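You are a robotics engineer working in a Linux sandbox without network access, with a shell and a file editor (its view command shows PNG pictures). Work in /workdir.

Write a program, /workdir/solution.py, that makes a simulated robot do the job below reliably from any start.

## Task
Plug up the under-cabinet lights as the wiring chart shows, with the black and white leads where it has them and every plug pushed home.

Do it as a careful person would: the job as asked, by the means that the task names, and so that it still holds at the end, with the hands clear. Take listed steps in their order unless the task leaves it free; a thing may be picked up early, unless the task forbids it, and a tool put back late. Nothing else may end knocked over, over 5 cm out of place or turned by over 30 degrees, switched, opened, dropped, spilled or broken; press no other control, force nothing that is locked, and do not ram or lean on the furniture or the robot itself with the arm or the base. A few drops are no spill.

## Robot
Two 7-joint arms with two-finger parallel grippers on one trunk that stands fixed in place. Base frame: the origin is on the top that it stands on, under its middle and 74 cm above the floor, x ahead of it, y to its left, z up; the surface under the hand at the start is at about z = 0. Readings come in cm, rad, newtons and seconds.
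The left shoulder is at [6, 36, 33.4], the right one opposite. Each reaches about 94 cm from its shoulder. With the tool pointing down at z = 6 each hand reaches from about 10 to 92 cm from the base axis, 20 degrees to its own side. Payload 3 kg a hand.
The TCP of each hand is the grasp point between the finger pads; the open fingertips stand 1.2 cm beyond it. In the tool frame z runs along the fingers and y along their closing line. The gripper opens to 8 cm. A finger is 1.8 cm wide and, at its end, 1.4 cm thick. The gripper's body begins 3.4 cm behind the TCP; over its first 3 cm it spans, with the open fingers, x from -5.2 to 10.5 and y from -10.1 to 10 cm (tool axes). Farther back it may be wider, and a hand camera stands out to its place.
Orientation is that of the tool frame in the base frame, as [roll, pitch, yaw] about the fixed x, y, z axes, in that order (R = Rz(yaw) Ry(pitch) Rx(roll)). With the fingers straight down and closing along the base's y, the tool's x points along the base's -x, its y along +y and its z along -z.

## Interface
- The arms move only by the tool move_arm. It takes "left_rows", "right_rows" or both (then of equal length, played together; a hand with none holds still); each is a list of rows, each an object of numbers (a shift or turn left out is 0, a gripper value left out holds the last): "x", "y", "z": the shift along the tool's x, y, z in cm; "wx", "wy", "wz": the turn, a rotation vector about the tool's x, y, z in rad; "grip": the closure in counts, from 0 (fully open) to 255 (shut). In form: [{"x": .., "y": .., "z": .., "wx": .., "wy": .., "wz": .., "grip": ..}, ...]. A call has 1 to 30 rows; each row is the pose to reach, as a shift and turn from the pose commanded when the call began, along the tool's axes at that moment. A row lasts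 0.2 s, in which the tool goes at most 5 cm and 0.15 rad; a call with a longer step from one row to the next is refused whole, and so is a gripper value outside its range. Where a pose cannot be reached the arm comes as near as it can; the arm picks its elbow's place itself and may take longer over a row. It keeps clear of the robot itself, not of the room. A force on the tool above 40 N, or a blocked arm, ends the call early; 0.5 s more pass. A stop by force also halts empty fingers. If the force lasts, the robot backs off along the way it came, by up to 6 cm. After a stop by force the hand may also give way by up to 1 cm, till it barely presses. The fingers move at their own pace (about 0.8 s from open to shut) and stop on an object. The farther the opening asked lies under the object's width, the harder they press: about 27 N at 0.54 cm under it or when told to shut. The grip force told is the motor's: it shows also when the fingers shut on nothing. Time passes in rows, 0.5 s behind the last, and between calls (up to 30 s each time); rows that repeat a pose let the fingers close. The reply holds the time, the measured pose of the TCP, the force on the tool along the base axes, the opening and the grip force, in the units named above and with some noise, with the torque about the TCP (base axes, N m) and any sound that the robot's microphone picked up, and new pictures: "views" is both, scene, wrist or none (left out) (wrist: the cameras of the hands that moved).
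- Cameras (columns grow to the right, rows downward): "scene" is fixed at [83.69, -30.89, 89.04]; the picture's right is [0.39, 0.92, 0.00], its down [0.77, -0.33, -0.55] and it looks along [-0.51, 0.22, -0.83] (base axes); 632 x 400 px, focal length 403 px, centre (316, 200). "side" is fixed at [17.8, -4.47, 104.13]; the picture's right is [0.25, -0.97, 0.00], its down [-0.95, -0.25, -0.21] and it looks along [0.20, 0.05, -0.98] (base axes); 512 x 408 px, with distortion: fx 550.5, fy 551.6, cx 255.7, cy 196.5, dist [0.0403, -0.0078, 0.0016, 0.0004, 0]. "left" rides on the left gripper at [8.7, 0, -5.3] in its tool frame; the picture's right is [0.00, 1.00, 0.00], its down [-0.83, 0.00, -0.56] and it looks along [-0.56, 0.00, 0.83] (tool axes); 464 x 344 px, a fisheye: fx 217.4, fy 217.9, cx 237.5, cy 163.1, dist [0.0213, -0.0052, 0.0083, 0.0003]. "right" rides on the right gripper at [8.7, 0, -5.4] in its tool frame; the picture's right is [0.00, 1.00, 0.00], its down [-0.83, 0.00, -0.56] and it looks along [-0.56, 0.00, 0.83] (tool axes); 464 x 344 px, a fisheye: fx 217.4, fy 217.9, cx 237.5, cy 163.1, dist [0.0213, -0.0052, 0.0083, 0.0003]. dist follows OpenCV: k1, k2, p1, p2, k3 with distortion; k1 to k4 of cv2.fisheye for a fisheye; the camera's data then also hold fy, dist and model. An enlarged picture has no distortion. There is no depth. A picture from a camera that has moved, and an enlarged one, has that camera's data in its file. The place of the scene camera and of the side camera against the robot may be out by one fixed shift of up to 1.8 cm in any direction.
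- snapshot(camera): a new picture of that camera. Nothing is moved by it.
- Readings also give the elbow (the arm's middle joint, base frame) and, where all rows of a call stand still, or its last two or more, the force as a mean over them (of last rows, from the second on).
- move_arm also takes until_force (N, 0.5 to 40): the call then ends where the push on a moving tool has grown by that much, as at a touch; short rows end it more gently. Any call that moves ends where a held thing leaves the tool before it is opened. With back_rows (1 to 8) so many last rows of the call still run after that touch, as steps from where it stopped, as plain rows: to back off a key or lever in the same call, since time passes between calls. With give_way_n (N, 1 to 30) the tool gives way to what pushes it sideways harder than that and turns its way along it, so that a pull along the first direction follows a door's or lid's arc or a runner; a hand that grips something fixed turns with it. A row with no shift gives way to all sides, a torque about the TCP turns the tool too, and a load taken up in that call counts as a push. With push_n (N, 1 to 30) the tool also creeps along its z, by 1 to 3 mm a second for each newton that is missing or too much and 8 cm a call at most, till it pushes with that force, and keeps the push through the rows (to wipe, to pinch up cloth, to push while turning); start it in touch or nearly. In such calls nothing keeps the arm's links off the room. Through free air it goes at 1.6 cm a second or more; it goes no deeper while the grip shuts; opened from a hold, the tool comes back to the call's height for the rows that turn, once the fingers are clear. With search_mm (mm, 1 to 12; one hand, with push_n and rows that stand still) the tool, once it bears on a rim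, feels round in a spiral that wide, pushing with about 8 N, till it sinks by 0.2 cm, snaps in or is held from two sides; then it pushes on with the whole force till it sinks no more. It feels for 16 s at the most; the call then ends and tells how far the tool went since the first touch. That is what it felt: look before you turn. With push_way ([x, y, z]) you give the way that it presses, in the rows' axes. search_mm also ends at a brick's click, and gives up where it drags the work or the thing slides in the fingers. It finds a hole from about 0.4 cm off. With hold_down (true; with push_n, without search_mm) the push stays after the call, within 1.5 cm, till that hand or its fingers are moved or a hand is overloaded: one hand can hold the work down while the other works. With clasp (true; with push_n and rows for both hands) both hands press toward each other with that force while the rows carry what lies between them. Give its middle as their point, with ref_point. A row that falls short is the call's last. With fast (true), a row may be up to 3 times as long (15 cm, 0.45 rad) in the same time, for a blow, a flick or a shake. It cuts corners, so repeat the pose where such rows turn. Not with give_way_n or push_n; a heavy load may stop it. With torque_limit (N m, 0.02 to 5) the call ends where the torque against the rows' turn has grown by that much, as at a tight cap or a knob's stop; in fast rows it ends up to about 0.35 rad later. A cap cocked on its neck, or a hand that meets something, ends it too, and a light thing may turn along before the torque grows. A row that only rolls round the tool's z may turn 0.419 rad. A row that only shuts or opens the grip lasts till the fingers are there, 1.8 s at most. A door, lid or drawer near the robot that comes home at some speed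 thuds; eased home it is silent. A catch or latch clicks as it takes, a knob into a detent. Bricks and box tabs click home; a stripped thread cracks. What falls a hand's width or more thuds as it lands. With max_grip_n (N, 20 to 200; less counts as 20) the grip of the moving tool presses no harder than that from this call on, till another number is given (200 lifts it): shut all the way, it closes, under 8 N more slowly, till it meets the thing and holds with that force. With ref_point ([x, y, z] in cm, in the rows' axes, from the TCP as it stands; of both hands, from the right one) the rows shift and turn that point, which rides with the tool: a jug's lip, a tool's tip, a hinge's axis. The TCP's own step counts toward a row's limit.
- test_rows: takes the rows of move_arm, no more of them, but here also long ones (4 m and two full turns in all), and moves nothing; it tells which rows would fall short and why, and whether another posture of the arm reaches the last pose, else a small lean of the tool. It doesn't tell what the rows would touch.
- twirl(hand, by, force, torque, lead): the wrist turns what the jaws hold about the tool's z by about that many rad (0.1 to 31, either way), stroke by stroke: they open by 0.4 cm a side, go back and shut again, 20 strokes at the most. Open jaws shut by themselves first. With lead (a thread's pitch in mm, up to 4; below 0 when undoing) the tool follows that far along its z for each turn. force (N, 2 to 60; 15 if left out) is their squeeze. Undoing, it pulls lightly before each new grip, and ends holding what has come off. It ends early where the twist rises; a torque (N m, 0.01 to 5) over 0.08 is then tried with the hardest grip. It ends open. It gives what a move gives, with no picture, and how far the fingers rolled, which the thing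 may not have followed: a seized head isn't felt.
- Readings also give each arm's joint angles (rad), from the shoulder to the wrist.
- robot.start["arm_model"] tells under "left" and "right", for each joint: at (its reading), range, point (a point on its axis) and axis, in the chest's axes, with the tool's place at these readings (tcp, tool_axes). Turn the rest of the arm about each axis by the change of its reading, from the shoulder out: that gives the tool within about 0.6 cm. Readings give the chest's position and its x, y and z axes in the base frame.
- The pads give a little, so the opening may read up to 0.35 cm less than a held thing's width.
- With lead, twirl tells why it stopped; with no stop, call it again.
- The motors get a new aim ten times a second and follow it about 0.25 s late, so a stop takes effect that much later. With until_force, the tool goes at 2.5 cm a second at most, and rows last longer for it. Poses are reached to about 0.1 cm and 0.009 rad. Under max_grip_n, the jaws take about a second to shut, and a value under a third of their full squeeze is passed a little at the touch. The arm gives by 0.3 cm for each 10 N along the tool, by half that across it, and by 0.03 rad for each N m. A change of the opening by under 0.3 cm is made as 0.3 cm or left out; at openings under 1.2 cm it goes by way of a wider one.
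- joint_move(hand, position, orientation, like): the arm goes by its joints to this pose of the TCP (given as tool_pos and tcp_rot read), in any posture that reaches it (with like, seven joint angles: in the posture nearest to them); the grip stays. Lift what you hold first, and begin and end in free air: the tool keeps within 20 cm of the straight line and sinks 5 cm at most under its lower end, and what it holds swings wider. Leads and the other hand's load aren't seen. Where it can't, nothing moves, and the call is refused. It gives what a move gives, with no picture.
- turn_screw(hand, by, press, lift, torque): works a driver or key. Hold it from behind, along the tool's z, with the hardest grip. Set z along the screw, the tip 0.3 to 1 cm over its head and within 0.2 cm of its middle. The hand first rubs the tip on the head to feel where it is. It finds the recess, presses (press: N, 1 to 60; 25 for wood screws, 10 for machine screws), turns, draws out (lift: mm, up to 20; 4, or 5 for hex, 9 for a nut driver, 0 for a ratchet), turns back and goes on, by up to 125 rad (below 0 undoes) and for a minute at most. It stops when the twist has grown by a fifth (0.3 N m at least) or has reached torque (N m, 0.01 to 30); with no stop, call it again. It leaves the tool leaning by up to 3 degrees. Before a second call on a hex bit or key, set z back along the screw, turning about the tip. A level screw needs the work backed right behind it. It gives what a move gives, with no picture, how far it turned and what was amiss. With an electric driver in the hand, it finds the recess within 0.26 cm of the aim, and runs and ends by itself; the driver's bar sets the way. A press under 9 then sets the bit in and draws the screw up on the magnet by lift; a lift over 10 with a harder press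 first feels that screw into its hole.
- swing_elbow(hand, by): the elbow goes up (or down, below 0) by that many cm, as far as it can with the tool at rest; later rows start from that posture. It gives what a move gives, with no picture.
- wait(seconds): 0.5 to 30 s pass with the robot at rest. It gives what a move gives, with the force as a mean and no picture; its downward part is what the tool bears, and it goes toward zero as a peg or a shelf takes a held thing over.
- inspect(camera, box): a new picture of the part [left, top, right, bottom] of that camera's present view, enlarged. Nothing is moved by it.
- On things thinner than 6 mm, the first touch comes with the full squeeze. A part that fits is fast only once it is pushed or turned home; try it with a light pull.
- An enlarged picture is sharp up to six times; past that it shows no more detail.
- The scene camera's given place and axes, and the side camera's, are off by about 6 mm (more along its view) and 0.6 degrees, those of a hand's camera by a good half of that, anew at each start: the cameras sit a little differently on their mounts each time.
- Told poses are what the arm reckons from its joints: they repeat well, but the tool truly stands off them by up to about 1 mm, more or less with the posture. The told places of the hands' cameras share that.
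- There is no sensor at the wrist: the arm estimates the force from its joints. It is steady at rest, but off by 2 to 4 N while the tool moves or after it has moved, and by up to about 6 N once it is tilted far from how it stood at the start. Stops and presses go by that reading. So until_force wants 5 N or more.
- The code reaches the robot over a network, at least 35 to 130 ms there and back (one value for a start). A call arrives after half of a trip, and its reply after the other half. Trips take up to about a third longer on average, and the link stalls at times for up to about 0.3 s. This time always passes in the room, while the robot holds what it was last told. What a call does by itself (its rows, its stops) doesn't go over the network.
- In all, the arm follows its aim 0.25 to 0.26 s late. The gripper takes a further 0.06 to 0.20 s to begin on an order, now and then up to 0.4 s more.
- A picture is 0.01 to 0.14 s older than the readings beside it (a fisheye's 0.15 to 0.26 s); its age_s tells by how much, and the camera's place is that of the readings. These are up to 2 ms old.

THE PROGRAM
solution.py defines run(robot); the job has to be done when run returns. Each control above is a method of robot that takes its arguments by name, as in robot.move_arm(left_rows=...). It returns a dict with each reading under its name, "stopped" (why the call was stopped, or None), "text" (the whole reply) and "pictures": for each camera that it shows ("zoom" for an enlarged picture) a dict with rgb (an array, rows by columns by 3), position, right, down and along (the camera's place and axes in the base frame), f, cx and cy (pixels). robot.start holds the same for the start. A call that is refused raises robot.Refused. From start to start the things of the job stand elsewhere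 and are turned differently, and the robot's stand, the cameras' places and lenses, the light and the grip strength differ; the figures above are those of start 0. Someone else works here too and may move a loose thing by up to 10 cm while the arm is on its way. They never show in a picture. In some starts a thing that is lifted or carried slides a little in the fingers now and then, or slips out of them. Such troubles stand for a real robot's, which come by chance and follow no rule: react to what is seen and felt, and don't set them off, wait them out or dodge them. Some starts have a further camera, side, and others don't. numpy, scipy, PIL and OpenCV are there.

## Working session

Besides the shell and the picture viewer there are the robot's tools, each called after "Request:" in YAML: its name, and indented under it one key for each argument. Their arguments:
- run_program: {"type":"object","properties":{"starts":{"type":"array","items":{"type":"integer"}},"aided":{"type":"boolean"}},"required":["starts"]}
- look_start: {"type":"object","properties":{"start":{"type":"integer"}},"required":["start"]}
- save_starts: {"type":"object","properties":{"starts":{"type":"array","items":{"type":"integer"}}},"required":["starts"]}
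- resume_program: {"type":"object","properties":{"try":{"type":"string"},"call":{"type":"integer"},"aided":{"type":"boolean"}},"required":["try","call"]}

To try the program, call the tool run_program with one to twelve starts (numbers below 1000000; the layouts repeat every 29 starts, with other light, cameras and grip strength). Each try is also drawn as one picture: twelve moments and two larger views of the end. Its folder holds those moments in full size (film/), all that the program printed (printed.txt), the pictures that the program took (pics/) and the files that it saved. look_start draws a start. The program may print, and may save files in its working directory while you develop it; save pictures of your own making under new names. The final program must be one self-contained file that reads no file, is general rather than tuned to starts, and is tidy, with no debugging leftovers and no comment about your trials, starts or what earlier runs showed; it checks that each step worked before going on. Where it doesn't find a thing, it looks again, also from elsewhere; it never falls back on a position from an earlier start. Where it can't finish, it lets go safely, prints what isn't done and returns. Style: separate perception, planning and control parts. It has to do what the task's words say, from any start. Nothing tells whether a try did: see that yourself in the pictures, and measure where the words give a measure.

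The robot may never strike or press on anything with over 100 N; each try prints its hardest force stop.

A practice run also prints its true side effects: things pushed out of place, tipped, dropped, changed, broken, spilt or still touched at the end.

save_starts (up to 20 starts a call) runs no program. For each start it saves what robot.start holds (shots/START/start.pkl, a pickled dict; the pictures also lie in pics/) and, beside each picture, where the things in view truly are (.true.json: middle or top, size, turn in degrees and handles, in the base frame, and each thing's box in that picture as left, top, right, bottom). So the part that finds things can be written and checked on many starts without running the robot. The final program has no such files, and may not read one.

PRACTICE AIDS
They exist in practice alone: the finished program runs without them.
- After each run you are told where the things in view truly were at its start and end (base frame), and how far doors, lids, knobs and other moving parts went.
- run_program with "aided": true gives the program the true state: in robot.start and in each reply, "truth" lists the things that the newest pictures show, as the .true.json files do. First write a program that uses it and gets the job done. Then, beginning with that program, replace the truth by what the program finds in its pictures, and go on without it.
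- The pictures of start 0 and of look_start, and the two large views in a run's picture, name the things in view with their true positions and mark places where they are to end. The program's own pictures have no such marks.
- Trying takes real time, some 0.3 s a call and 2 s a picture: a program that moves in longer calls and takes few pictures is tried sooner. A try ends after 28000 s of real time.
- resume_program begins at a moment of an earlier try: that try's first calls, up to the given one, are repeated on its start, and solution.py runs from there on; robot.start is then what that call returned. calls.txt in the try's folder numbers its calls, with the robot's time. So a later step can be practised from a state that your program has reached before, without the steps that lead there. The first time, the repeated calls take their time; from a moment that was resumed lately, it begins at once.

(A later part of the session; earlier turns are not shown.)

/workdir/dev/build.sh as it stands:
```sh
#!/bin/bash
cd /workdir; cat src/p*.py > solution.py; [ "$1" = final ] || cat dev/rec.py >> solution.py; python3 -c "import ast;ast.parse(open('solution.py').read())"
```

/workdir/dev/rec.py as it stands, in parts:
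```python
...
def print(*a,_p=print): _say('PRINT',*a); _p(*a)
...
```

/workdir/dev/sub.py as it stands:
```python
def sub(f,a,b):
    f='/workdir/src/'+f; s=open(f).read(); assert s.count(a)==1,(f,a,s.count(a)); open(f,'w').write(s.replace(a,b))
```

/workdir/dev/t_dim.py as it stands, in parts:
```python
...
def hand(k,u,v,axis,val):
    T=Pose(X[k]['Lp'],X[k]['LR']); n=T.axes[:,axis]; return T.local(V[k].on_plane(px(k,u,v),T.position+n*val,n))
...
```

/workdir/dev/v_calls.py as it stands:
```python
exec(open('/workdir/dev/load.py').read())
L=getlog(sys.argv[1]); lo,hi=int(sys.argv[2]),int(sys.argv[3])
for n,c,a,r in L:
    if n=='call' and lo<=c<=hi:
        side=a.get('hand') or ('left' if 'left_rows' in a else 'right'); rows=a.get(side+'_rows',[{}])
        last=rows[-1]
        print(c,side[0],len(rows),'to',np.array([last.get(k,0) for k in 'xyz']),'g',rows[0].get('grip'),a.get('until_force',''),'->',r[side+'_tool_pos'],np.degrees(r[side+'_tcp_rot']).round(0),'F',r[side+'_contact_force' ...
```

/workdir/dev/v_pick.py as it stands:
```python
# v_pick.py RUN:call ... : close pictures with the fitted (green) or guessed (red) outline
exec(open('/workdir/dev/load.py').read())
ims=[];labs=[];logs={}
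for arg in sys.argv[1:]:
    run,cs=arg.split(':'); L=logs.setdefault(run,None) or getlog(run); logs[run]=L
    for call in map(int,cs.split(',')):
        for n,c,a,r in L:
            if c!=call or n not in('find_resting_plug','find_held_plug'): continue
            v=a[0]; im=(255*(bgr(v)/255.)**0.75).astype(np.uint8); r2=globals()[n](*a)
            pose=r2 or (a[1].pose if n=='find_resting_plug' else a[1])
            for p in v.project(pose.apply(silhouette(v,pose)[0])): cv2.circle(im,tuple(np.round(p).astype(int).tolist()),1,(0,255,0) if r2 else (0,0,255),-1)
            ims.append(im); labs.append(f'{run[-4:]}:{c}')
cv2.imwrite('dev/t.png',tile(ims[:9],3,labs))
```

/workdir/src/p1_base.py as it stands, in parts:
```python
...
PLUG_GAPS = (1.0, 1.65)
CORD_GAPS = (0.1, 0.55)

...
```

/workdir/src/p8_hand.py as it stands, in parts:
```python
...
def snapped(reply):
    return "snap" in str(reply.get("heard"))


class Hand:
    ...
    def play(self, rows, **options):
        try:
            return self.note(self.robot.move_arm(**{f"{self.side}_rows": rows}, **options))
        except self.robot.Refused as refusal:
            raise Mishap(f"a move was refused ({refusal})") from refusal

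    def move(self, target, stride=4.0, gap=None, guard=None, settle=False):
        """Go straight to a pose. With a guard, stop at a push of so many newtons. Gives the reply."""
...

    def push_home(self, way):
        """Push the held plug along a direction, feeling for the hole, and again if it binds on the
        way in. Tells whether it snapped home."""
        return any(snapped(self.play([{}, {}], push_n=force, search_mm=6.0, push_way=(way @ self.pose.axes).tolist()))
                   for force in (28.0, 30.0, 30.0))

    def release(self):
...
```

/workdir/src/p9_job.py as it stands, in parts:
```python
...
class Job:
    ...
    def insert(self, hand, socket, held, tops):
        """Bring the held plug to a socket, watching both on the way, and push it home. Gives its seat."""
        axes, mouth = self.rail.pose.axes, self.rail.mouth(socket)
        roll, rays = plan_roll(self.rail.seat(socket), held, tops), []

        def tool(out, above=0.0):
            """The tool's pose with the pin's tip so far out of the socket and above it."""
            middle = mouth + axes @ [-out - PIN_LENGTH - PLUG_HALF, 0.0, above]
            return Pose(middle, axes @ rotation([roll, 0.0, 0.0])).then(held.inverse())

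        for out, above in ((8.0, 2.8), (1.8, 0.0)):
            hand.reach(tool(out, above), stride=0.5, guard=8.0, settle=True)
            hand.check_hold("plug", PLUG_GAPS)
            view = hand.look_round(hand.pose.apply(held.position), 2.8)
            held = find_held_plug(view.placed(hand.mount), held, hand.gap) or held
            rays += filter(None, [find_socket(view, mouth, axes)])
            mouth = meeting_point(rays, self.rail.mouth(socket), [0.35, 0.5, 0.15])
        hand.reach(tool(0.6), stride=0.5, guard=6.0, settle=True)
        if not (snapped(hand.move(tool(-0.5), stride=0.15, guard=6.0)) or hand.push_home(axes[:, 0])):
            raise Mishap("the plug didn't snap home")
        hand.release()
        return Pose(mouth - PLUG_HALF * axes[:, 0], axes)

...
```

View /workdir/runs/023_start118/film.png

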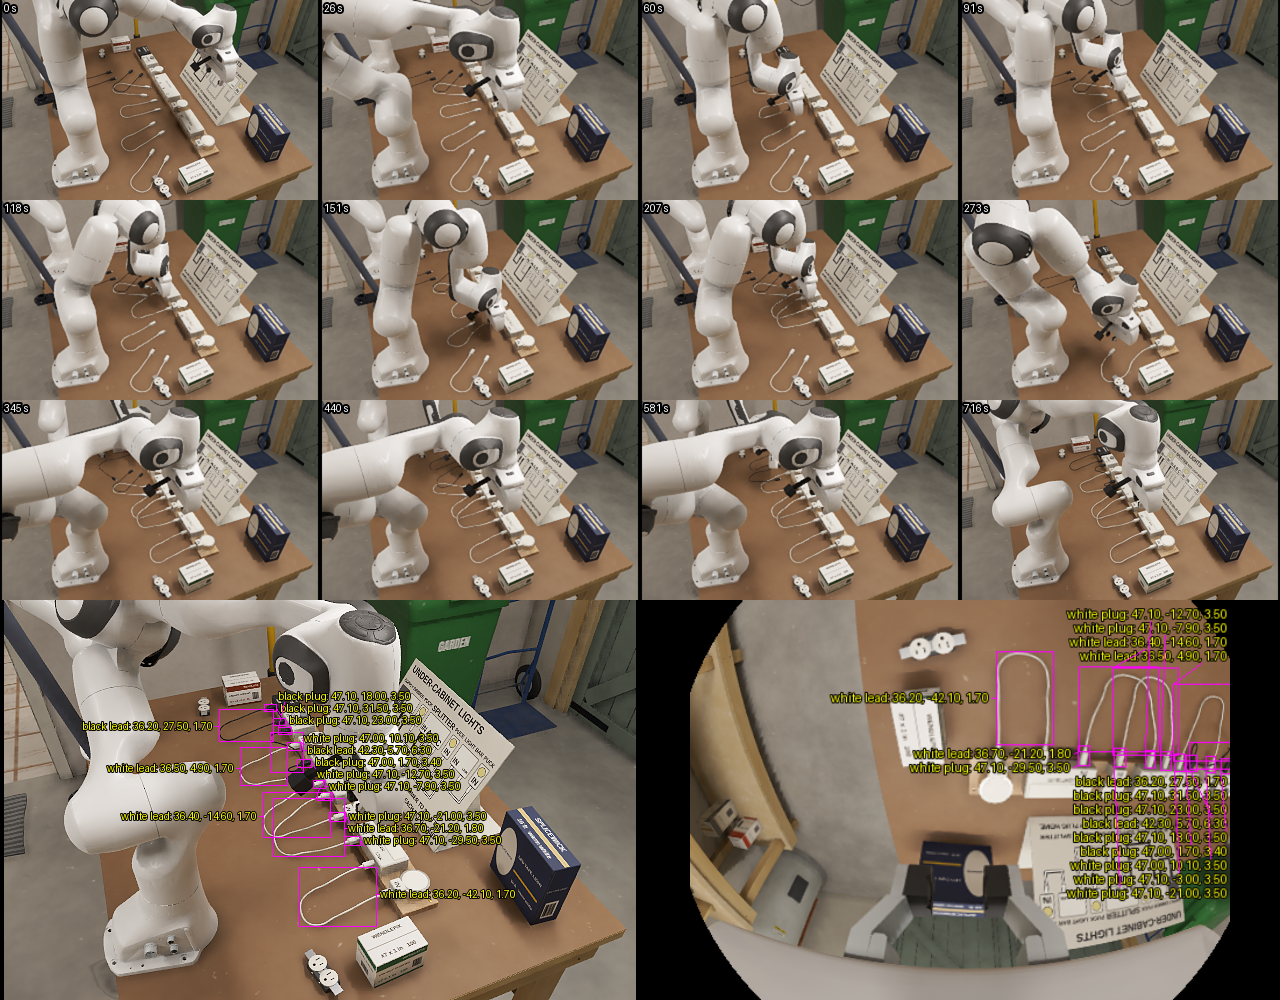

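```bash
cd /workdir; grep -v "^leads" runs/023_start118/log.txt | grep -A9 "step SPLITTER IN\|step DIMMER OUT" | cut -c1-200; tail -14 runs/023_start118/log.txt; echo; grep -v "^leads" runs/023_start125/log.txt | grep -A8 "step PUCK 1" | cut -c1-200;  tail -14 runs/023_start125/log.txt
```

```text
== call 190 step DIMMER OUT black left [39.9  18.56] yaw 35 clash 0.0 pitch 0.0 cost 0.51
192 resting_plug [-0.07  0.23  0.  ] [ 0.   0.  -0.9]
198 held_plug [-0.04 -0.   -0.05] [-0.   0.7  0. ]
mouth [48.53 17.97  3.46] [-0.1  -0.03 -0.04]
200 held_plug [ 0.01  0.   -0.01] [-0.  -0.1  0. ]
mouth [48.49 17.98  3.45] [-0.13 -0.03 -0.05]
  call 203 left stopped: it sank and bears again, or is held from two sides; the commanded pose heard: snap [46.97, 17.98, 4.38] F [1.3, 0.8, 0.1] gap 1.21 [0.75, -0.05, -0.03]
== call 210 step SPLITTER A white right [40.3  -4.34] yaw -35 clash 0.0 pitch 0.0 cost 0.64
213 resting_plug [-0.29 -0.09  0.  ] [0.  0.  1.9]
219 held_plug [-0.01  0.01 -0.02] [ 0.1  0.5 -0.3]
--
== call 253 step SPLITTER IN black left [44.5  13.16] yaw 35 clash 0.0 pitch 0.0 cost 6.0 DRAG 14.0 0.0 [-3.82  7.03]
255 resting_plug [-0.2   0.23  0.  ] [ 0.  0. -1.]
== call 270 step SPLITTER IN black left [41.3   9.86] yaw -5 clash 0.0 pitch 0.0 cost 1.75 DRAG 9.0 0.0 [-9.38  5.74]
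272 resting_plug [-0.2   0.01  0.  ] [0.  0.  3.3]
  call 278 left stopped: the force on the tool changed by as much as was asked; the commanded p heard: None [22.87, 16.91, 1.79] F [5.3, -0.9, 1.3] gap 0.19
  call 280 left stopped: the force on the tool changed by as much as was asked; the commanded p heard: None [21.63, 17.79, 1.53] F [1.0, 0.3, -0.5] gap 0.19
  call 289 unwind left [0.885, -0.08, -0.129, 1.635, 0.339, 1.936, 0.826] [33.84, -0.29, 53.26] 610.8
== call 289 step SPLITTER IN black right [21.8  24.06] yaw 140 clash 0.0 pitch 0.0 cost 0.07
293 resting_plug [0.24 0.14 0.  ] [0.  0.  2.5]
300 held_plug [-0.01  0.01 -0.02] [ 0.3  1.  -0.2]
mouth [48.43  1.7   3.45] [-0.13 -0.01 -0.05]
302 held_plug [ 0.01 -0.01 -0.01] [-0.1  0.7 -0.1]
mouth [48.43  1.7   3.45] [-0.13 -0.01 -0.05]
  call 304 right stopped: the force on the tool changed by as much as was asked; the commanded p heard: None [46.09, 1.77, 4.25] F [2.2, -0.6, 0.3] gap 1.21
  call 305 right stopped: it sank and bears again, or is held from two sides; the commanded pose heard: snap [46.81, 1.68, 4.26] F [0.4, -0.2, 0.5] gap 1.21 [0.58, -0.02, -0.01]
312 resting_plug [ 0.16 -0.03  0.  ] [ 0.   0.  -0.4]
314 resting_plug [ 0.05 -0.08  0.  ] [0.  0.  0.3]
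  call 305 right stopped: it sank and bears again, or is held from two sides; the commanded pose heard: snap [46.81, 1.68, 4.26] F [0.4, -0.2, 0.5] gap 1.21 [0.58, -0.02, -0.01]
312 resting_plug [ 0.16 -0.03  0.  ] [ 0.   0.  -0.4]
314 resting_plug [ 0.05 -0.08  0.  ] [0.  0.  0.3]
316 resting_plug [0.08 0.01 0.  ] [0.  0.  0.6]
318 resting_plug [-0.    0.09  0.  ] [ 0.  0. -3.]
320 resting_plug [ 0.13 -0.03  0.  ] [0.  0.  0.1]
324 resting_plug [0.04 0.06 0.  ] [ 0.   0.  -1.8]
326 resting_plug [ 0.05 -0.02  0.  ] [0.  0.  0.3]
328 resting_plug [ 0.06 -0.02  0.  ] [0.  0.  0.4]
330 resting_plug [0.05 0.01 0.  ] [0.  0.  0.6]
332 resting_plug [0.09 0.01 0.  ] [0.  0.  0.3]
334 resting_plug [0.1  0.01 0.  ] [0.  0.  0.2]
336 resting_plug [0.15 0.01 0.  ] [0.  0.  0.3]
PRINT Every plug is home.

== call 214 step PUCK 1 white left [38.   16.42] yaw 15 clash 0.0 pitch 0.0 cost 0.88 DRAG 2.0 0.0 [-4.84 -1.25]
216 resting_plug [-0.06  0.16  0.  ] [ 0.   0.  -2.9]
== call 231 step PUCK 1 white left [33.5  13.82] yaw 0 clash 0.0 pitch 0.0 cost 0.37
233 resting_plug [-0.15  0.1   0.  ] [ 0.   0.  -2.6]
239 held_plug [-0.01 -0.01 -0.01] [-0.1  0.5 -0.5]
mouth [48.35 24.94  3.47] [-0.07 -0.03 -0.03]
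241 held_plug [ 0.01 -0.   -0.01] [-0.1  0.2 -0.1]
mouth [48.35 24.97  3.48] [-0.06 -0.   -0.02]
  call 244 left stopped: it sank and bears again, or is held from two sides; the commanded pose heard: snap [46.78, 24.94, 4.26] F [4.2, -0.3, -0.6] gap 1.21 [0.58, -0.08, 0.04]
== call 251 step SPLITTER A white left [39.7   9.82] yaw -20 clash 0.0 pitch 0.0 cost -0.25
253 resting_plug [-0.21  0.08  0.  ] [ 0.   0.  -2.4]
  call 302 right stopped: it sank and bears again, or is held from two sides; the commanded pose heard: snap [46.86, -30.78, 4.31] F [-3.5, -0.1, -0.7] gap 1.21 [0.77, 0.11, 0.03]
309 resting_plug [ 0.14 -0.    0.  ] [ 0.  0. -1.]
311 resting_plug [0.16 0.01 0.  ] [ 0.   0.  -0.2]
313 resting_plug [0.16 0.04 0.  ] [0.  0.  0.1]
315 resting_plug [-0.05 -0.03  0.  ] [0.  0.  1.4]
317 resting_plug [ 0.13 -0.01  0.  ] [ 0.   0.  -0.2]
319 resting_plug [ 0.03 -0.03  0.  ] [0.  0.  0.9]
321 resting_plug [0.04 0.02 0.  ] [0.  0.  0.1]
323 resting_plug [ 0.05 -0.09  0.  ] [ 0.  0. -0.]
327 resting_plug [ 0.08 -0.05  0.  ] [0.  0.  0.1]
329 resting_plug [ 0.12 -0.04  0.  ] [0.  0.  0.3]
331 resting_plug [ 0.11 -0.03  0.  ] [0.  0.  0.3]
333 resting_plug [0.06 0.04 0.  ] [ 0.   0.  -0.7]
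PRINT Every plug is home.
```

```bash
cd /workdir; python3 dev/v_pick.py 023_start118:293,300,316,318,320,324 023_start125:241,315,317; python3 dev/v_calls.py 023_start118 272 308 | cut -c1-150;  python3 dev/v_calls.py 023_start125 241 247 | cut -c1-150; grep -h "sank" runs/02[0-3]*/log.txt | grep snap | sed 's/.*\[\([-0-9.]*\),.*\]$/\1/' | sort -n | awk '{a[NR]=$1} END{print NR, a[1],a[2],a[3],a[5],a[10],a[int(NR/2)],a[NR]}'
```

```text
273 l 6 to [ 9.99 -3.4   0.04] g 204  -> [30.96, 11.92, 11.04] [-180.    0.  150.] F [1.3, -1.1, -1.3] gap 1.61 t 583.8 J   
274 l 21 to [0.07 0.04 8.96] g None 6.0 -> [30.9, 11.96, 2.03] [180.  -0. 150.] F [0.9, 0.7, -0.6] gap 1.61 t 588.6 J   
275 l 11 to [ 0.   -0.02  0.75] g None 5.0 -> [30.88, 11.94, 1.32] [180.  -0. 150.] F [0.9, 0.3, -0.6] gap 1.61 t 591.4 J   
276 l 2 to [0 0 0] g 255  -> [30.88, 11.94, 1.32] [180.  -0. 150.] F [0.6, 0.8, -0.7] gap 0.19 t 592.6 J   
277 l 1 to [ 0.   0.  -0.5] g None  -> [30.86, 11.96, 1.74] [180.  -0. 150.] F [-1.0, 0.2, -1.5] gap 0.19 t 593.4 J   
278 l 22 to [10.78  0.39  0.02] g None 7.0 -> [22.87, 16.91, 1.79] [177.  -7. 154.] F [5.3, -0.9, 1.3] gap 0.19 t 598.3 J  stopped in row 22 (left han
279 l 3 to [1.36 0.16 0.24] g None 7.0 -> [21.63, 17.79, 1.68] [175. -11. 155.] F [0.8, 0.2, -1.6] gap 0.19 t 599.5 J   
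280 l 4 to [-0.06 -0.03  0.29] g None 5.0 -> [21.63, 17.79, 1.53] [175. -11. 155.] F [1.0, 0.3, -0.5] gap 0.19 t 601.0 J  stopped in row 4 (left hand)
281 l 2 to [0 0 0] g 185  -> [21.68, 17.74, 1.61] [175. -11. 155.] F [0.6, 1.8, 2.6] gap 2.17 t 602.4 J   
282 l 4 to [ 0.59  0.27 -2.93] g None  -> [21.63, 17.74, 4.54] [174. -13. 156.] F [1.1, 0.7, -1.6] gap 2.2 t 603.7 J   
283 l 2 to [ 1.47  0.69 -6.25] g None  -> [21.65, 17.74, 11.04] [173. -15. 156.] F [0.0, -0.2, -1.3] gap 2.2 t 604.7 J   
284 l 2 to [0 0 0] g 0  -> [21.64, 17.74, 11.01] [173. -15. 156.] F [0.1, -0.6, -1.5] gap 7.94 t 606.1 J   
285 l 15 to [ -6.66  -5.5  -46.77] g 0  -> [33.84, -0.28, 53.27] [ 180.  -28. -180.] F [-0.8, 2.6, 0.8] gap 7.94 t 609.7 J   
289 l 1 to [0 0 0] g None  -> [33.84, -0.29, 53.26] [ 180.  -28. -180.] F [-0.6, 2.6, 0.7] gap 7.94 t 610.8 J   
290 l 14 to [-9.15 52.24 12.61] g None  -> [35.98, 52.05, 37.96] [-180.   -0. -180.] F [-0.4, 0.3, -0.7] gap 7.94 t 619.0 J   
291 r 24 to [13.81 75.96 27.53] g 182  -> [22.44, 23.98, 10.48] [180.  -0. -41.] F [0.6, 0.3, -0.9] gap 2.26 t 624.4 J   
292 r 4 to [-0.53  0.36 -0.52] g 182  -> [21.79, 24.03, 10.97] [-180.    0.  -40.] F [1.5, -1.4, -0.7] gap 2.26 t 625.8 J   
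294 r 4 to [-0.05  0.11  1.97] g 182  -> [21.73, 23.97, 9.0] [180.  -0. -37.] F [-0.9, 0.5, 0.8] gap 2.26 t 627.7 J   
295 r 19 to [-0.07 -0.01  7.55] g None 6.0 -> [21.68, 23.97, 1.47] [-180.   -0.  -37.] F [1.5, -0.5, 0.6] gap 2.26 t 632.1 J   
296 r 2 to [0 0 0] g 255  -> [21.68, 23.97, 1.46] [-180.   -0.  -37.] F [1.6, -0.5, 0.8] gap 1.21 t 633.5 J   
297 r 12 to [ 0.01 -0.02 -5.54] g None 8.0 -> [21.64, 24.0, 6.94] [-180.   -0.  -37.] F [0.4, -1.1, 1.5] gap 1.21 t 636.5 J   
298 r 30 to [14.17  4.19 -0.08] g None 8.0 -> [30.38, 12.06, 7.04] [ 180.   -0. -114.] F [-0.9, -0.8, -0.6] gap 1.21 t 643.1 J   
299 r 29 to [  6.32 -11.12  -0.08] g None 8.0 -> [37.94, 1.72, 7.17] [180.  -0. 180.] F [-0.2, -0.7, 0.6] gap 1.21 t 649.5 J   
301 r 17 to [-6.1   0.01  2.86] g None 8.0 -> [44.06, 1.71, 4.22] [-180.    1.  180.] F [1.2, -0.9, 1.4] gap 1.21 t 653.6 J   
303 r 6 to [-1.14  0.02 -0.04] g None 6.0 -> [45.16, 1.73, 4.29] [-180.    1.  180.] F [0.6, -0.9, 1.5] gap 1.21 t 655.5 J   
304 r 8 to [-1.14 -0.02  0.03] g None 6.0 -> [46.09, 1.77, 4.25] [-180.    2. -180.] F [2.2, -0.6, 0.3] gap 1.21 t 658.0 J  stopped in row 8 (right ha
305 r 2 to [0 0 0] g None  -> [46.81, 1.68, 4.26] [-180.    2. -179.] F [0.4, -0.2, 0.5] gap 1.21 t 668.0 J  stopped in row 2 (right hand): it sank a 
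306 r 2 to [0 0 0] g 185  -> [46.81, 1.68, 4.26] [-180.    2. -179.] F [0.3, -0.9, 1.4] gap 2.2 t 669.2 J   
307 r 4 to [-0.1  -0.03 -3.  ] g None  -> [46.8, 1.65, 7.28] [-180.    2. -179.] F [-0.5, 1.1, -0.9] gap 2.2 t 670.6 J   
308 r 1 to [-0.12 -0.03 -3.72] g None  -> [46.83, 1.68, 10.98] [-180.    2. -179.] F [-2.0, 0.9, 0.0] gap 2.2 t 671.4 J   
242 l 6 to [-1.15 -0.03  0.01] g None 6.0 -> [45.18, 24.97, 4.31] [ 180.    1. -179.] F [0.4, -1.2, 0.0] gap 1.21 t 523.4 J   
243 l 8 to [-1.1  -0.    0.06] g None 6.0 -> [46.18, 25.02, 4.18] [-180.    1. -179.] F [-2.4, -0.6, 0.5] gap 1.21 t 525.6 J   
244 l 2 to [0 0 0] g None  -> [46.78, 24.94, 4.26] [-180.    1. -178.] F [4.2, -0.3, -0.6] gap 1.21 t 532.2 J  stopped in row 2 (left hand): it sank a
245 l 2 to [0 0 0] g 185  -> [46.64, 24.97, 4.24] [-180.    1. -178.] F [1.4, -0.5, 0.6] gap 2.22 t 533.5 J   
246 l 4 to [-0.04 -0.01 -3.  ] g None  -> [46.69, 24.93, 7.3] [-180.    1. -178.] F [2.1, -0.9, -0.9] gap 2.22 t 535.0 J   
247 l 1 to [-0.04 -0.01 -3.7 ] g None  -> [46.62, 24.96, 10.94] [-180.    1. -178.] F [2.1, -1.4, 0.7] gap 2.22 t 536.0 J   
323 0.19 0.21 0.22 0.27 0.54 0.7 0.82
```

View /workdir/dev/t.png

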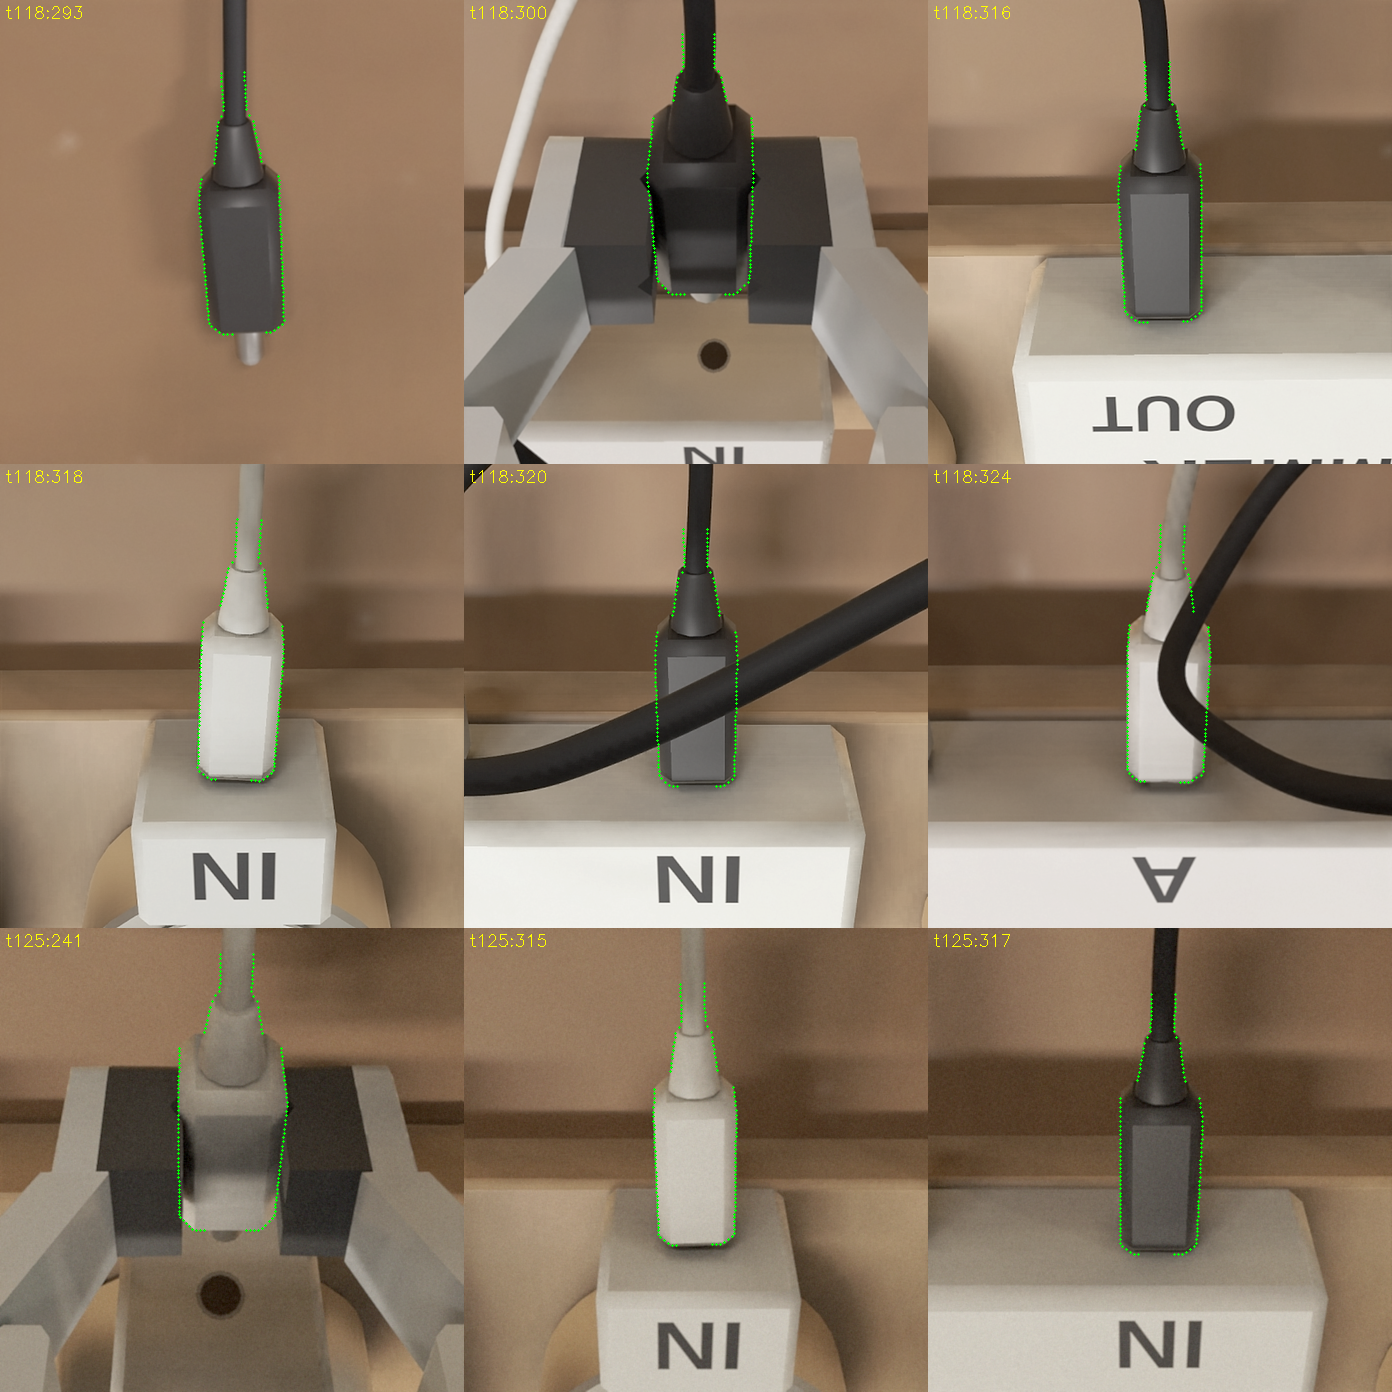

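```bash
cd /workdir; cat > solution.py <<'E'
import numpy as np
def run(robot):
    def show(tag,r):
        z=robot.inspect(camera='left',box=[150,110,330,290])
        t=[x for x in z['truth'] if 'plug' in x['name'] and abs(x['centre'][1]-25)<1]
        print(tag,r['left_tool_pos'],np.degrees(r['left_tcp_rot']).round(1),r['left_contact_force'],r.get('heard'),t)
    show('start',robot.start)
    show('push',robot.move_arm(left_rows=[{},{}],push_n=30,search_mm=6,push_way=[-1,0,0]))
    show('push2',robot.move_arm(left_rows=[{}]*10,push_n=30,push_way=[-1,0,0]))
    show('wiggle',robot.move_arm(left_rows=[{}]*5+[{'wz':0.03}]*3+[{'wz':-0.03}]*3+[{'wy':0.03}]*3+[{'wy':-0.03}]*3+[{}]*3,push_n=25,push_way=[-1,0,0],ref_point=[-1.6,0,0.8]))
    show('open',robot.move_arm(left_rows=[{'grip':185},{}]))
E
```

```text
(no output)
```

Request:
resume_program:
  try: "runs/023_start125"
  call: 244
  aided: true

```text
start 125: the program ran to its end; ended at 550 s after 9 calls; force stops 0; side effects: none; picture: runs/024_start125/film.png
truly, at the start (base frame, cm): black lead middle [24.5, 43.2, 0.3]; black plug middle [34.8, 48.5, 0.7], turned -80.0 degrees; black plug middle [36.0, 41.6, 0.7], turned -80.0 degrees; black lead middle [31.7, 29.9, 0.3]; black plug middle [43.3, 29.6, 0.7], turned -109.0 degrees; black plug middle [41.0, 23.0, 0.7], turned -109.0 degrees; white lead middle [27.8, 10.8, 0.3]; white plug middle [37.9, 16.6, 0.7], turned -78.0 degrees; white plug middle [39.4, 9.7, 0.7], turned -78.0 degrees; white lead middle [31.1, -0.4, 0.3]; white plug middle [41.7, 4.4, 0.7], turned -83.0 degrees; white plug middle [42.5, -2.6, 0.7], turned -83.0 degrees; white lead middle [25.2, -11.5, 0.3]; white plug middle [36.8, -10.1, 0.7], turned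 -101.0 degrees; white plug middle [35.5, -17.0, 0.7], turned -101.0 degrees; white lead middle [28.5, -34.4, 0.3]
truly, at the end (base frame, cm): black lead middle [36.2, 42.0, 1.7]; black plug middle [47.1, 46.5, 3.5], turned -90.0 degrees; black plug middle [47.1, 38.0, 3.5], turned -90.0 degrees; black lead middle [36.6, 25.0, 1.7]; black plug middle [47.1, 33.0, 3.5], turned -90.0 degrees; black plug middle [47.1, 16.7, 3.5], turned -90.0 degrees; white lead middle [33.4, 20.8, 1.0]; white plug middle [47.1, 25.0, 3.5], turned -90.0 degrees; white plug middle [39.5, 10.0, 0.7], turned -115.0 degrees; white lead middle [36.4, 0.4, 1.7]; white plug middle [47.1, 7.1, 3.5], turned -90.0 degrees; white plug middle [47.1, -6.0, 3.5], turned -90.0 degrees; white lead middle [36.7, -6.0, 1.8]; white plug middle [47.1, 2.3, 3.5], turned -90.0 degrees; white plug middle [47.1, -14.5, 3.5], turned -90.0 degrees; white lead middle [33.9, -24.7, 1.0]
start [46.76, 24.94, 4.23] [-179.8    0.7 -178.1] [4.2, -0.3, -0.6] snap [{'name': 'white plug', 'centre': [46.9, 24.9, 3.5], 'size': [1.3, 1.3, 4.8], 'yaw': -88.0, 'tilt': 90, 'foot_top_z': [2.8, 4.2]}]
push [46.92, 25.0, 4.28] [ 179.5   -0.3 -179.6] [-0.6, -0.4, 0.5] None [{'name': 'white plug', 'centre': [47.1, 25.0, 3.5], 'size': [1.3, 1.3, 4.8], 'yaw': -90.0, 'tilt': 90, 'foot_top_z': [2.8, 4.2]}]
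push2 [46.97, 25.01, 4.25] [ 179.3   -1.4 -179.8] [-29.5, -1.3, 11.4] None [{'name': 'white plug', 'centre': [47.1, 25.0, 3.5], 'size': [1.3, 1.3, 4.8], 'yaw': -90.0, 'tilt': 90, 'foot_top_z': [2.8, 4.2]}]
wiggle [47.01, 25.03, 4.21] [ 179.4   -1.5 -179.7] [-24.5, -1.7, 7.5] None [{'name': 'white plug', 'centre': [47.1, 25.0, 3.5], 'size': [1.3, 1.3, 4.8], 'yaw': -90.0, 'tilt': 91, 'foot_top_z': [2.8, 4.2]}]
open [47.0, 25.04, 4.22] [ 179.4   -1.5 -179.7] [1.1, -1.0, -0.4] None [{'name': 'white plug', 'centre': [47.1, 25.0, 3.5], 'size': [1.3, 1.3, 4.8], 'yaw': -90.0, 'tilt': 91, 'foot_top_z': [2.8, 4.2]}]
```

```bash
cd /workdir; grep -h "snap" runs/0{15,16,19,20,22,23}*/log.txt | grep -v sank | cut -c1-150 | head; python3 - <<'E'
import glob,re,numpy as np
v=[]
for f in sorted(glob.glob('runs/0[12]*/log.txt')):
    if not re.search(r'/0(15|16|19|20|22|23)',f): continue
    L=open(f).read().split('\n')
    if 'Every plug' not in L[-2]: continue
    x=[float(re.search(r'\[\s*([-\d.]+)',l).group(1)) for l in L[-14:-2] if 'resting_plug [' in l]
    if len(x)==12: v.append(x); 
    if min(x)<-0.03: print(f,np.round(x,2))
v=np.array(v); print(v.shape,v.mean(),v.std(),np.sort(v.ravel())[:15],v.max())
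E
grep -h "sank" runs/02[0-3]*/log.txt | grep -v snap | cut -c1-200
```

```text
PRINT The plug for PUCK 3 needs another try: the plug didn't snap home
PRINT The plug for LIGHT BAR LINK needs another try: the plug didn't snap home
PRINT The plug for SPLITTER C needs another try: the plug didn't snap home
runs/015_start75/log.txt [ 0.05  0.08  0.08 -0.17  0.14 -0.14 -0.14 -0.15 -0.18 -0.06 -0.11 -0.11]
runs/016_start61/log.txt [-0.01  0.   -0.05 -0.12 -0.08 -0.21 -0.18  0.05  0.03 -0.01 -0.01  0.01]
runs/016_start62/log.txt [ 0.13  0.11  0.16 -0.05  0.14  0.   -0.02  0.02 -0.01 -0.02 -0.04 -0.04]
runs/019_start71/log.txt [ 0.21  0.2   0.19  0.1   0.11  0.03  0.06  0.05 -0.01 -0.    0.01 -0.05]
runs/019_start72/log.txt [ 0.21  0.18  0.21  0.02  0.14  0.02  0.04 -0.03  0.04 -0.06 -0.09 -0.17]
runs/020_start81/log.txt [ 0.12  0.09  0.12 -0.06  0.15  0.04  0.02  0.04 -0.02  0.1   0.12  0.04]
runs/020_start82/log.txt [ 0.22  0.19  0.19  0.08  0.19  0.06 -0.02  0.02  0.03  0.   -0.02 -0.05]
runs/020_start84/log.txt [-0.05  0.   -0.   -0.14  0.02 -0.11 -0.11  0.16  0.07  0.15  0.17  0.1 ]
runs/022_start102/log.txt [ 0.38  0.31  0.28  0.1   0.18  0.01 -0.04  0.04 -0.08 -0.09 -0.09 -0.14]
runs/023_start120/log.txt [ 0.35  0.32  0.29  0.18  0.25  0.14  0.08  0.07 -0.03  0.04 -0.04 -0.1 ]
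runs/023_start124/log.txt [ 0.45  0.38  0.38  0.1   0.35  0.17  0.18  0.17  0.08  0.1   0.06 -0.07]
runs/023_start125/log.txt [ 0.14  0.16  0.16 -0.05  0.13  0.03  0.04  0.05  0.08  0.12  0.11  0.06]
(40, 12) 0.1204375 0.10934281073951167 [-0.21 -0.18 -0.18 -0.17 -0.17 -0.15 -0.14 -0.14 -0.14 -0.14 -0.12 -0.11
 -0.11 -0.11 -0.11] 0.46
  call 65 left stopped: it sank and bears again, or is held from two sides; the commanded pose heard: None [46.51, 21.36, 4.27] F [1.3, 2.3, -0.5] gap 1.22 [0.4, -0.1, 0.04]
  call 39 right stopped: it sank and bears again, or is held from two sides; the commanded pose heard: None [46.64, -22.59, 4.27] F [4.6, -0.6, -0.9] gap 1.21 [0.38, -0.09, 0.02]
  call 60 left stopped: it sank and bears again, or is held from two sides; the commanded pose heard: None [46.68, 16.81, 4.36] F [2.7, -1.8, -2.3] gap 1.23 [0.51, -0.1, 0.04]
  call 60 left stopped: it sank and bears again, or is held from two sides; the commanded pose heard: None [46.57, 15.16, 4.3] F [3.1, 0.6, -2.1] gap 1.22 [0.38, 0.08, 0.06]
  call 302 left stopped: it sank and bears again, or is held from two sides; the commanded pose heard: None [46.57, 21.59, 4.27] F [3.5, -0.4, -0.2] gap 1.22 [0.51, -0.07, -0.03]
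  call 300 right stopped: it sank and bears again, or is held from two sides; the commanded pose heard: None [46.53, 2.26, 4.22] F [1.4, 0.2, -0.3] gap 1.2 [0.38, -0.08, -0.05]
  call 315 left stopped: it sank and bears again, or is held from two sides; the commanded pose heard: None [46.64, 24.95, 4.44] F [2.7, 1.9, -0.7] gap 1.23 [0.57, 0.05, 0.15]
  call 141 right stopped: it sank and bears again, or is held from two sides; the commanded pose heard: None [46.5, -46.0, 4.28] F [-0.7, -0.8, 1.9] gap 1.22 [0.3, -0.02, 0.04]
```

```bash
cd /workdir; python3 - <<'E'
exec(open('dev/sub.py').read())
sub('p8_hand.py','''    def push_home(self, way):
        """Push the held plug along a direction, feeling for the hole, and again if it binds on the
        way in. Tells whether it snapped home."""
        return any(snapped(self.play([{}, {}], push_n=force, search_mm=6.0, push_way=(way @ self.pose.axes).tolist()))
                   for force in (28.0, 30.0, 30.0))
''','''    def push_home(self, way, home):
        """Push the held plug along a direction, feeling for the hole. As it may bind on the way in,
        push again till it has snapped and goes no deeper. `home` tells whether it has snapped
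        before, and so does the result afterwards."""
        for force in (28.0, 30.0, 30.0, 30.0):
            before = self.pose.position
            home |= snapped(self.play([{}, {}], push_n=force, search_mm=6.0, push_way=(way @ self.pose.axes).tolist()))
            if home and (self.pose.position - before) @ way < 0.15:
                break
        return home
''')
sub('p9_job.py','''        if not (snapped(hand.move(tool(-0.5), stride=0.15, guard=6.0)) or hand.push_home(axes[:, 0])):
''','''        entered = hand.move(tool(-0.5), stride=0.15, guard=6.0)
        if not hand.push_home(axes[:, 0], snapped(entered)):
''')
sub('p9_job.py','''            hand.push_home(axes[:, 0])
''','''            hand.push_home(axes[:, 0], False)
''')
E
dev/build.sh; grep -B3 -A5 "PRINT The" runs/023_start119/log.txt runs/023_start127/log.txt | cut -c18-190 | grep -v "leads"; python3 dev/v_pick.py 023_start122:132,138,258 023_start118:152,158 023_start127:284 023_start119:276
```

```text
/log.txt-== call 212 step SUPPLY OUT black left [37.8  44.53] yaw 20 clash 0.0 pitch 0.0 cost 0.89 DRAG 2.0 0.0 [-2.51 -4.32]
/log.txt-215 resting_plug [-0.05  0.05  0.  ] [ 0.   0.  -0.2]
/log.txt:PRINT The plug for SUPPLY OUT needs another try: the fingers don't hold the cord: they are 0.10 cm apart
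/log.txt-  call 227 unwind left [1.127, -0.086, -0.374, 1.63, 0.33, 1.937, 0.824] [34.3, 0.13, 53.59] 466.8
/log.txt-== call 227 step PUCK 3 white right [ 40.9  -36.17] yaw -5 clash 0.07 pitch 0.0 cost 0.56
/log.txt-230 resting_plug [0.03 0.2  0.  ] [0.  0.  2.9]

/log.txt-== call 251 step SPLITTER B white right [46.5  -9.42] yaw -40 clash 0.0 pitch 0.0 cost 2.55 DRAG 13.0 0.0 [-4.75 -6.44]
/log.txt-253 resting_plug [ 0.17 -0.14  0.  ] [0. 0. 4.]
/log.txt:PRINT The plug for SPLITTER B needs another try: the fingers don't hold the cord: they are 0.00 cm apart
/log.txt-== call 264 step SPLITTER B white right [46.4  -9.42] yaw -35 clash 0.0 pitch 0.0 cost 3.68 DRAG 15.0 0.0 [-3.65 -7.12]
/log.txt-266 resting_plug [ 0.25 -0.11  0.  ] [ 0.   0.  -1.2]
/log.txt-  call 282 unwind right [0.836, -0.084, -0.089, 1.635, 0.342, 1.941, 0.815] [33.86, -0.0, 53.47] 613.5

/log.txt-== call 282 step SPLITTER B white right [42.2  -3.42] yaw 15 clash 0.0 pitch 0.0 cost 1.98 DRAG 10.0 0.0 [-6.75 -8.69]
/log.txt-284 resting_plug NONE
/log.txt:PRINT The plug for SPLITTER B needs another try: the plug isn't where it lay
/log.txt-== call 290 step SPLITTER B white right [42.   -3.52] yaw 15 clash 0.0 pitch 0.0 cost 2.13 DRAG 12.0 0.0 [  1.47 -10.9 ]
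/log.txt-292 resting_plug [ 0.12 -0.07  0.  ] [0.  0.  4.6]
/log.txt-  call 299 right stopped: the force on the tool changed by as much as was asked; the commanded p heard: None [31.19, -18.22, 1.55] F [-0.8, 0.5, 2.3] gap 0.22
```

View /workdir/dev/t.png

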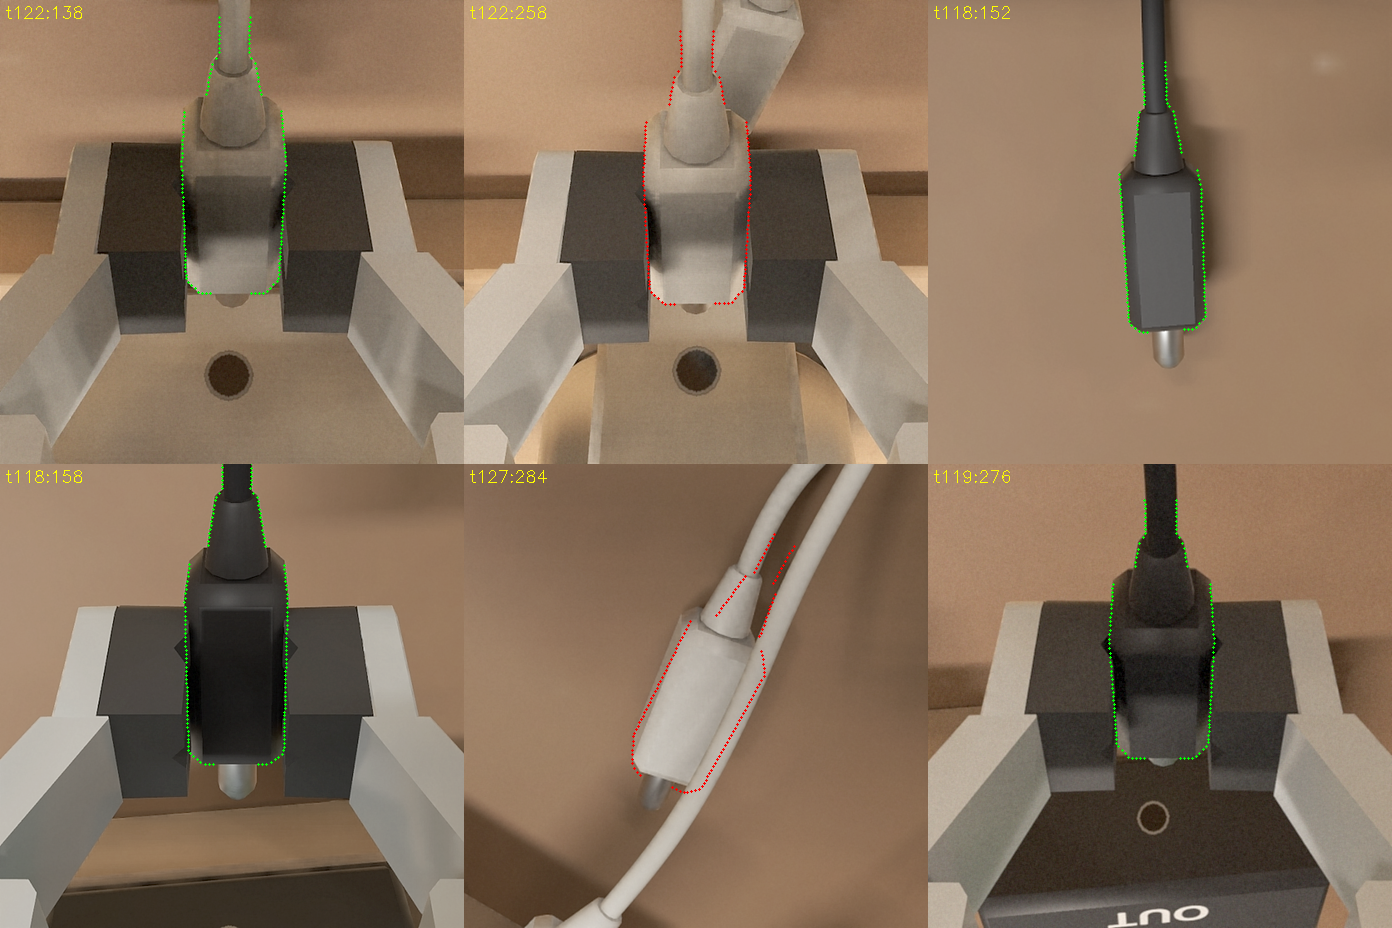

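```bash
cd /workdir; sed -i 's/CORD_GAPS = (0.1, 0.55)/CORD_GAPS = (0.06, 0.55)/' src/p1_base.py; dev/build.sh; cp solution.py dev/sol_025.py
```

```text
(no output)
```

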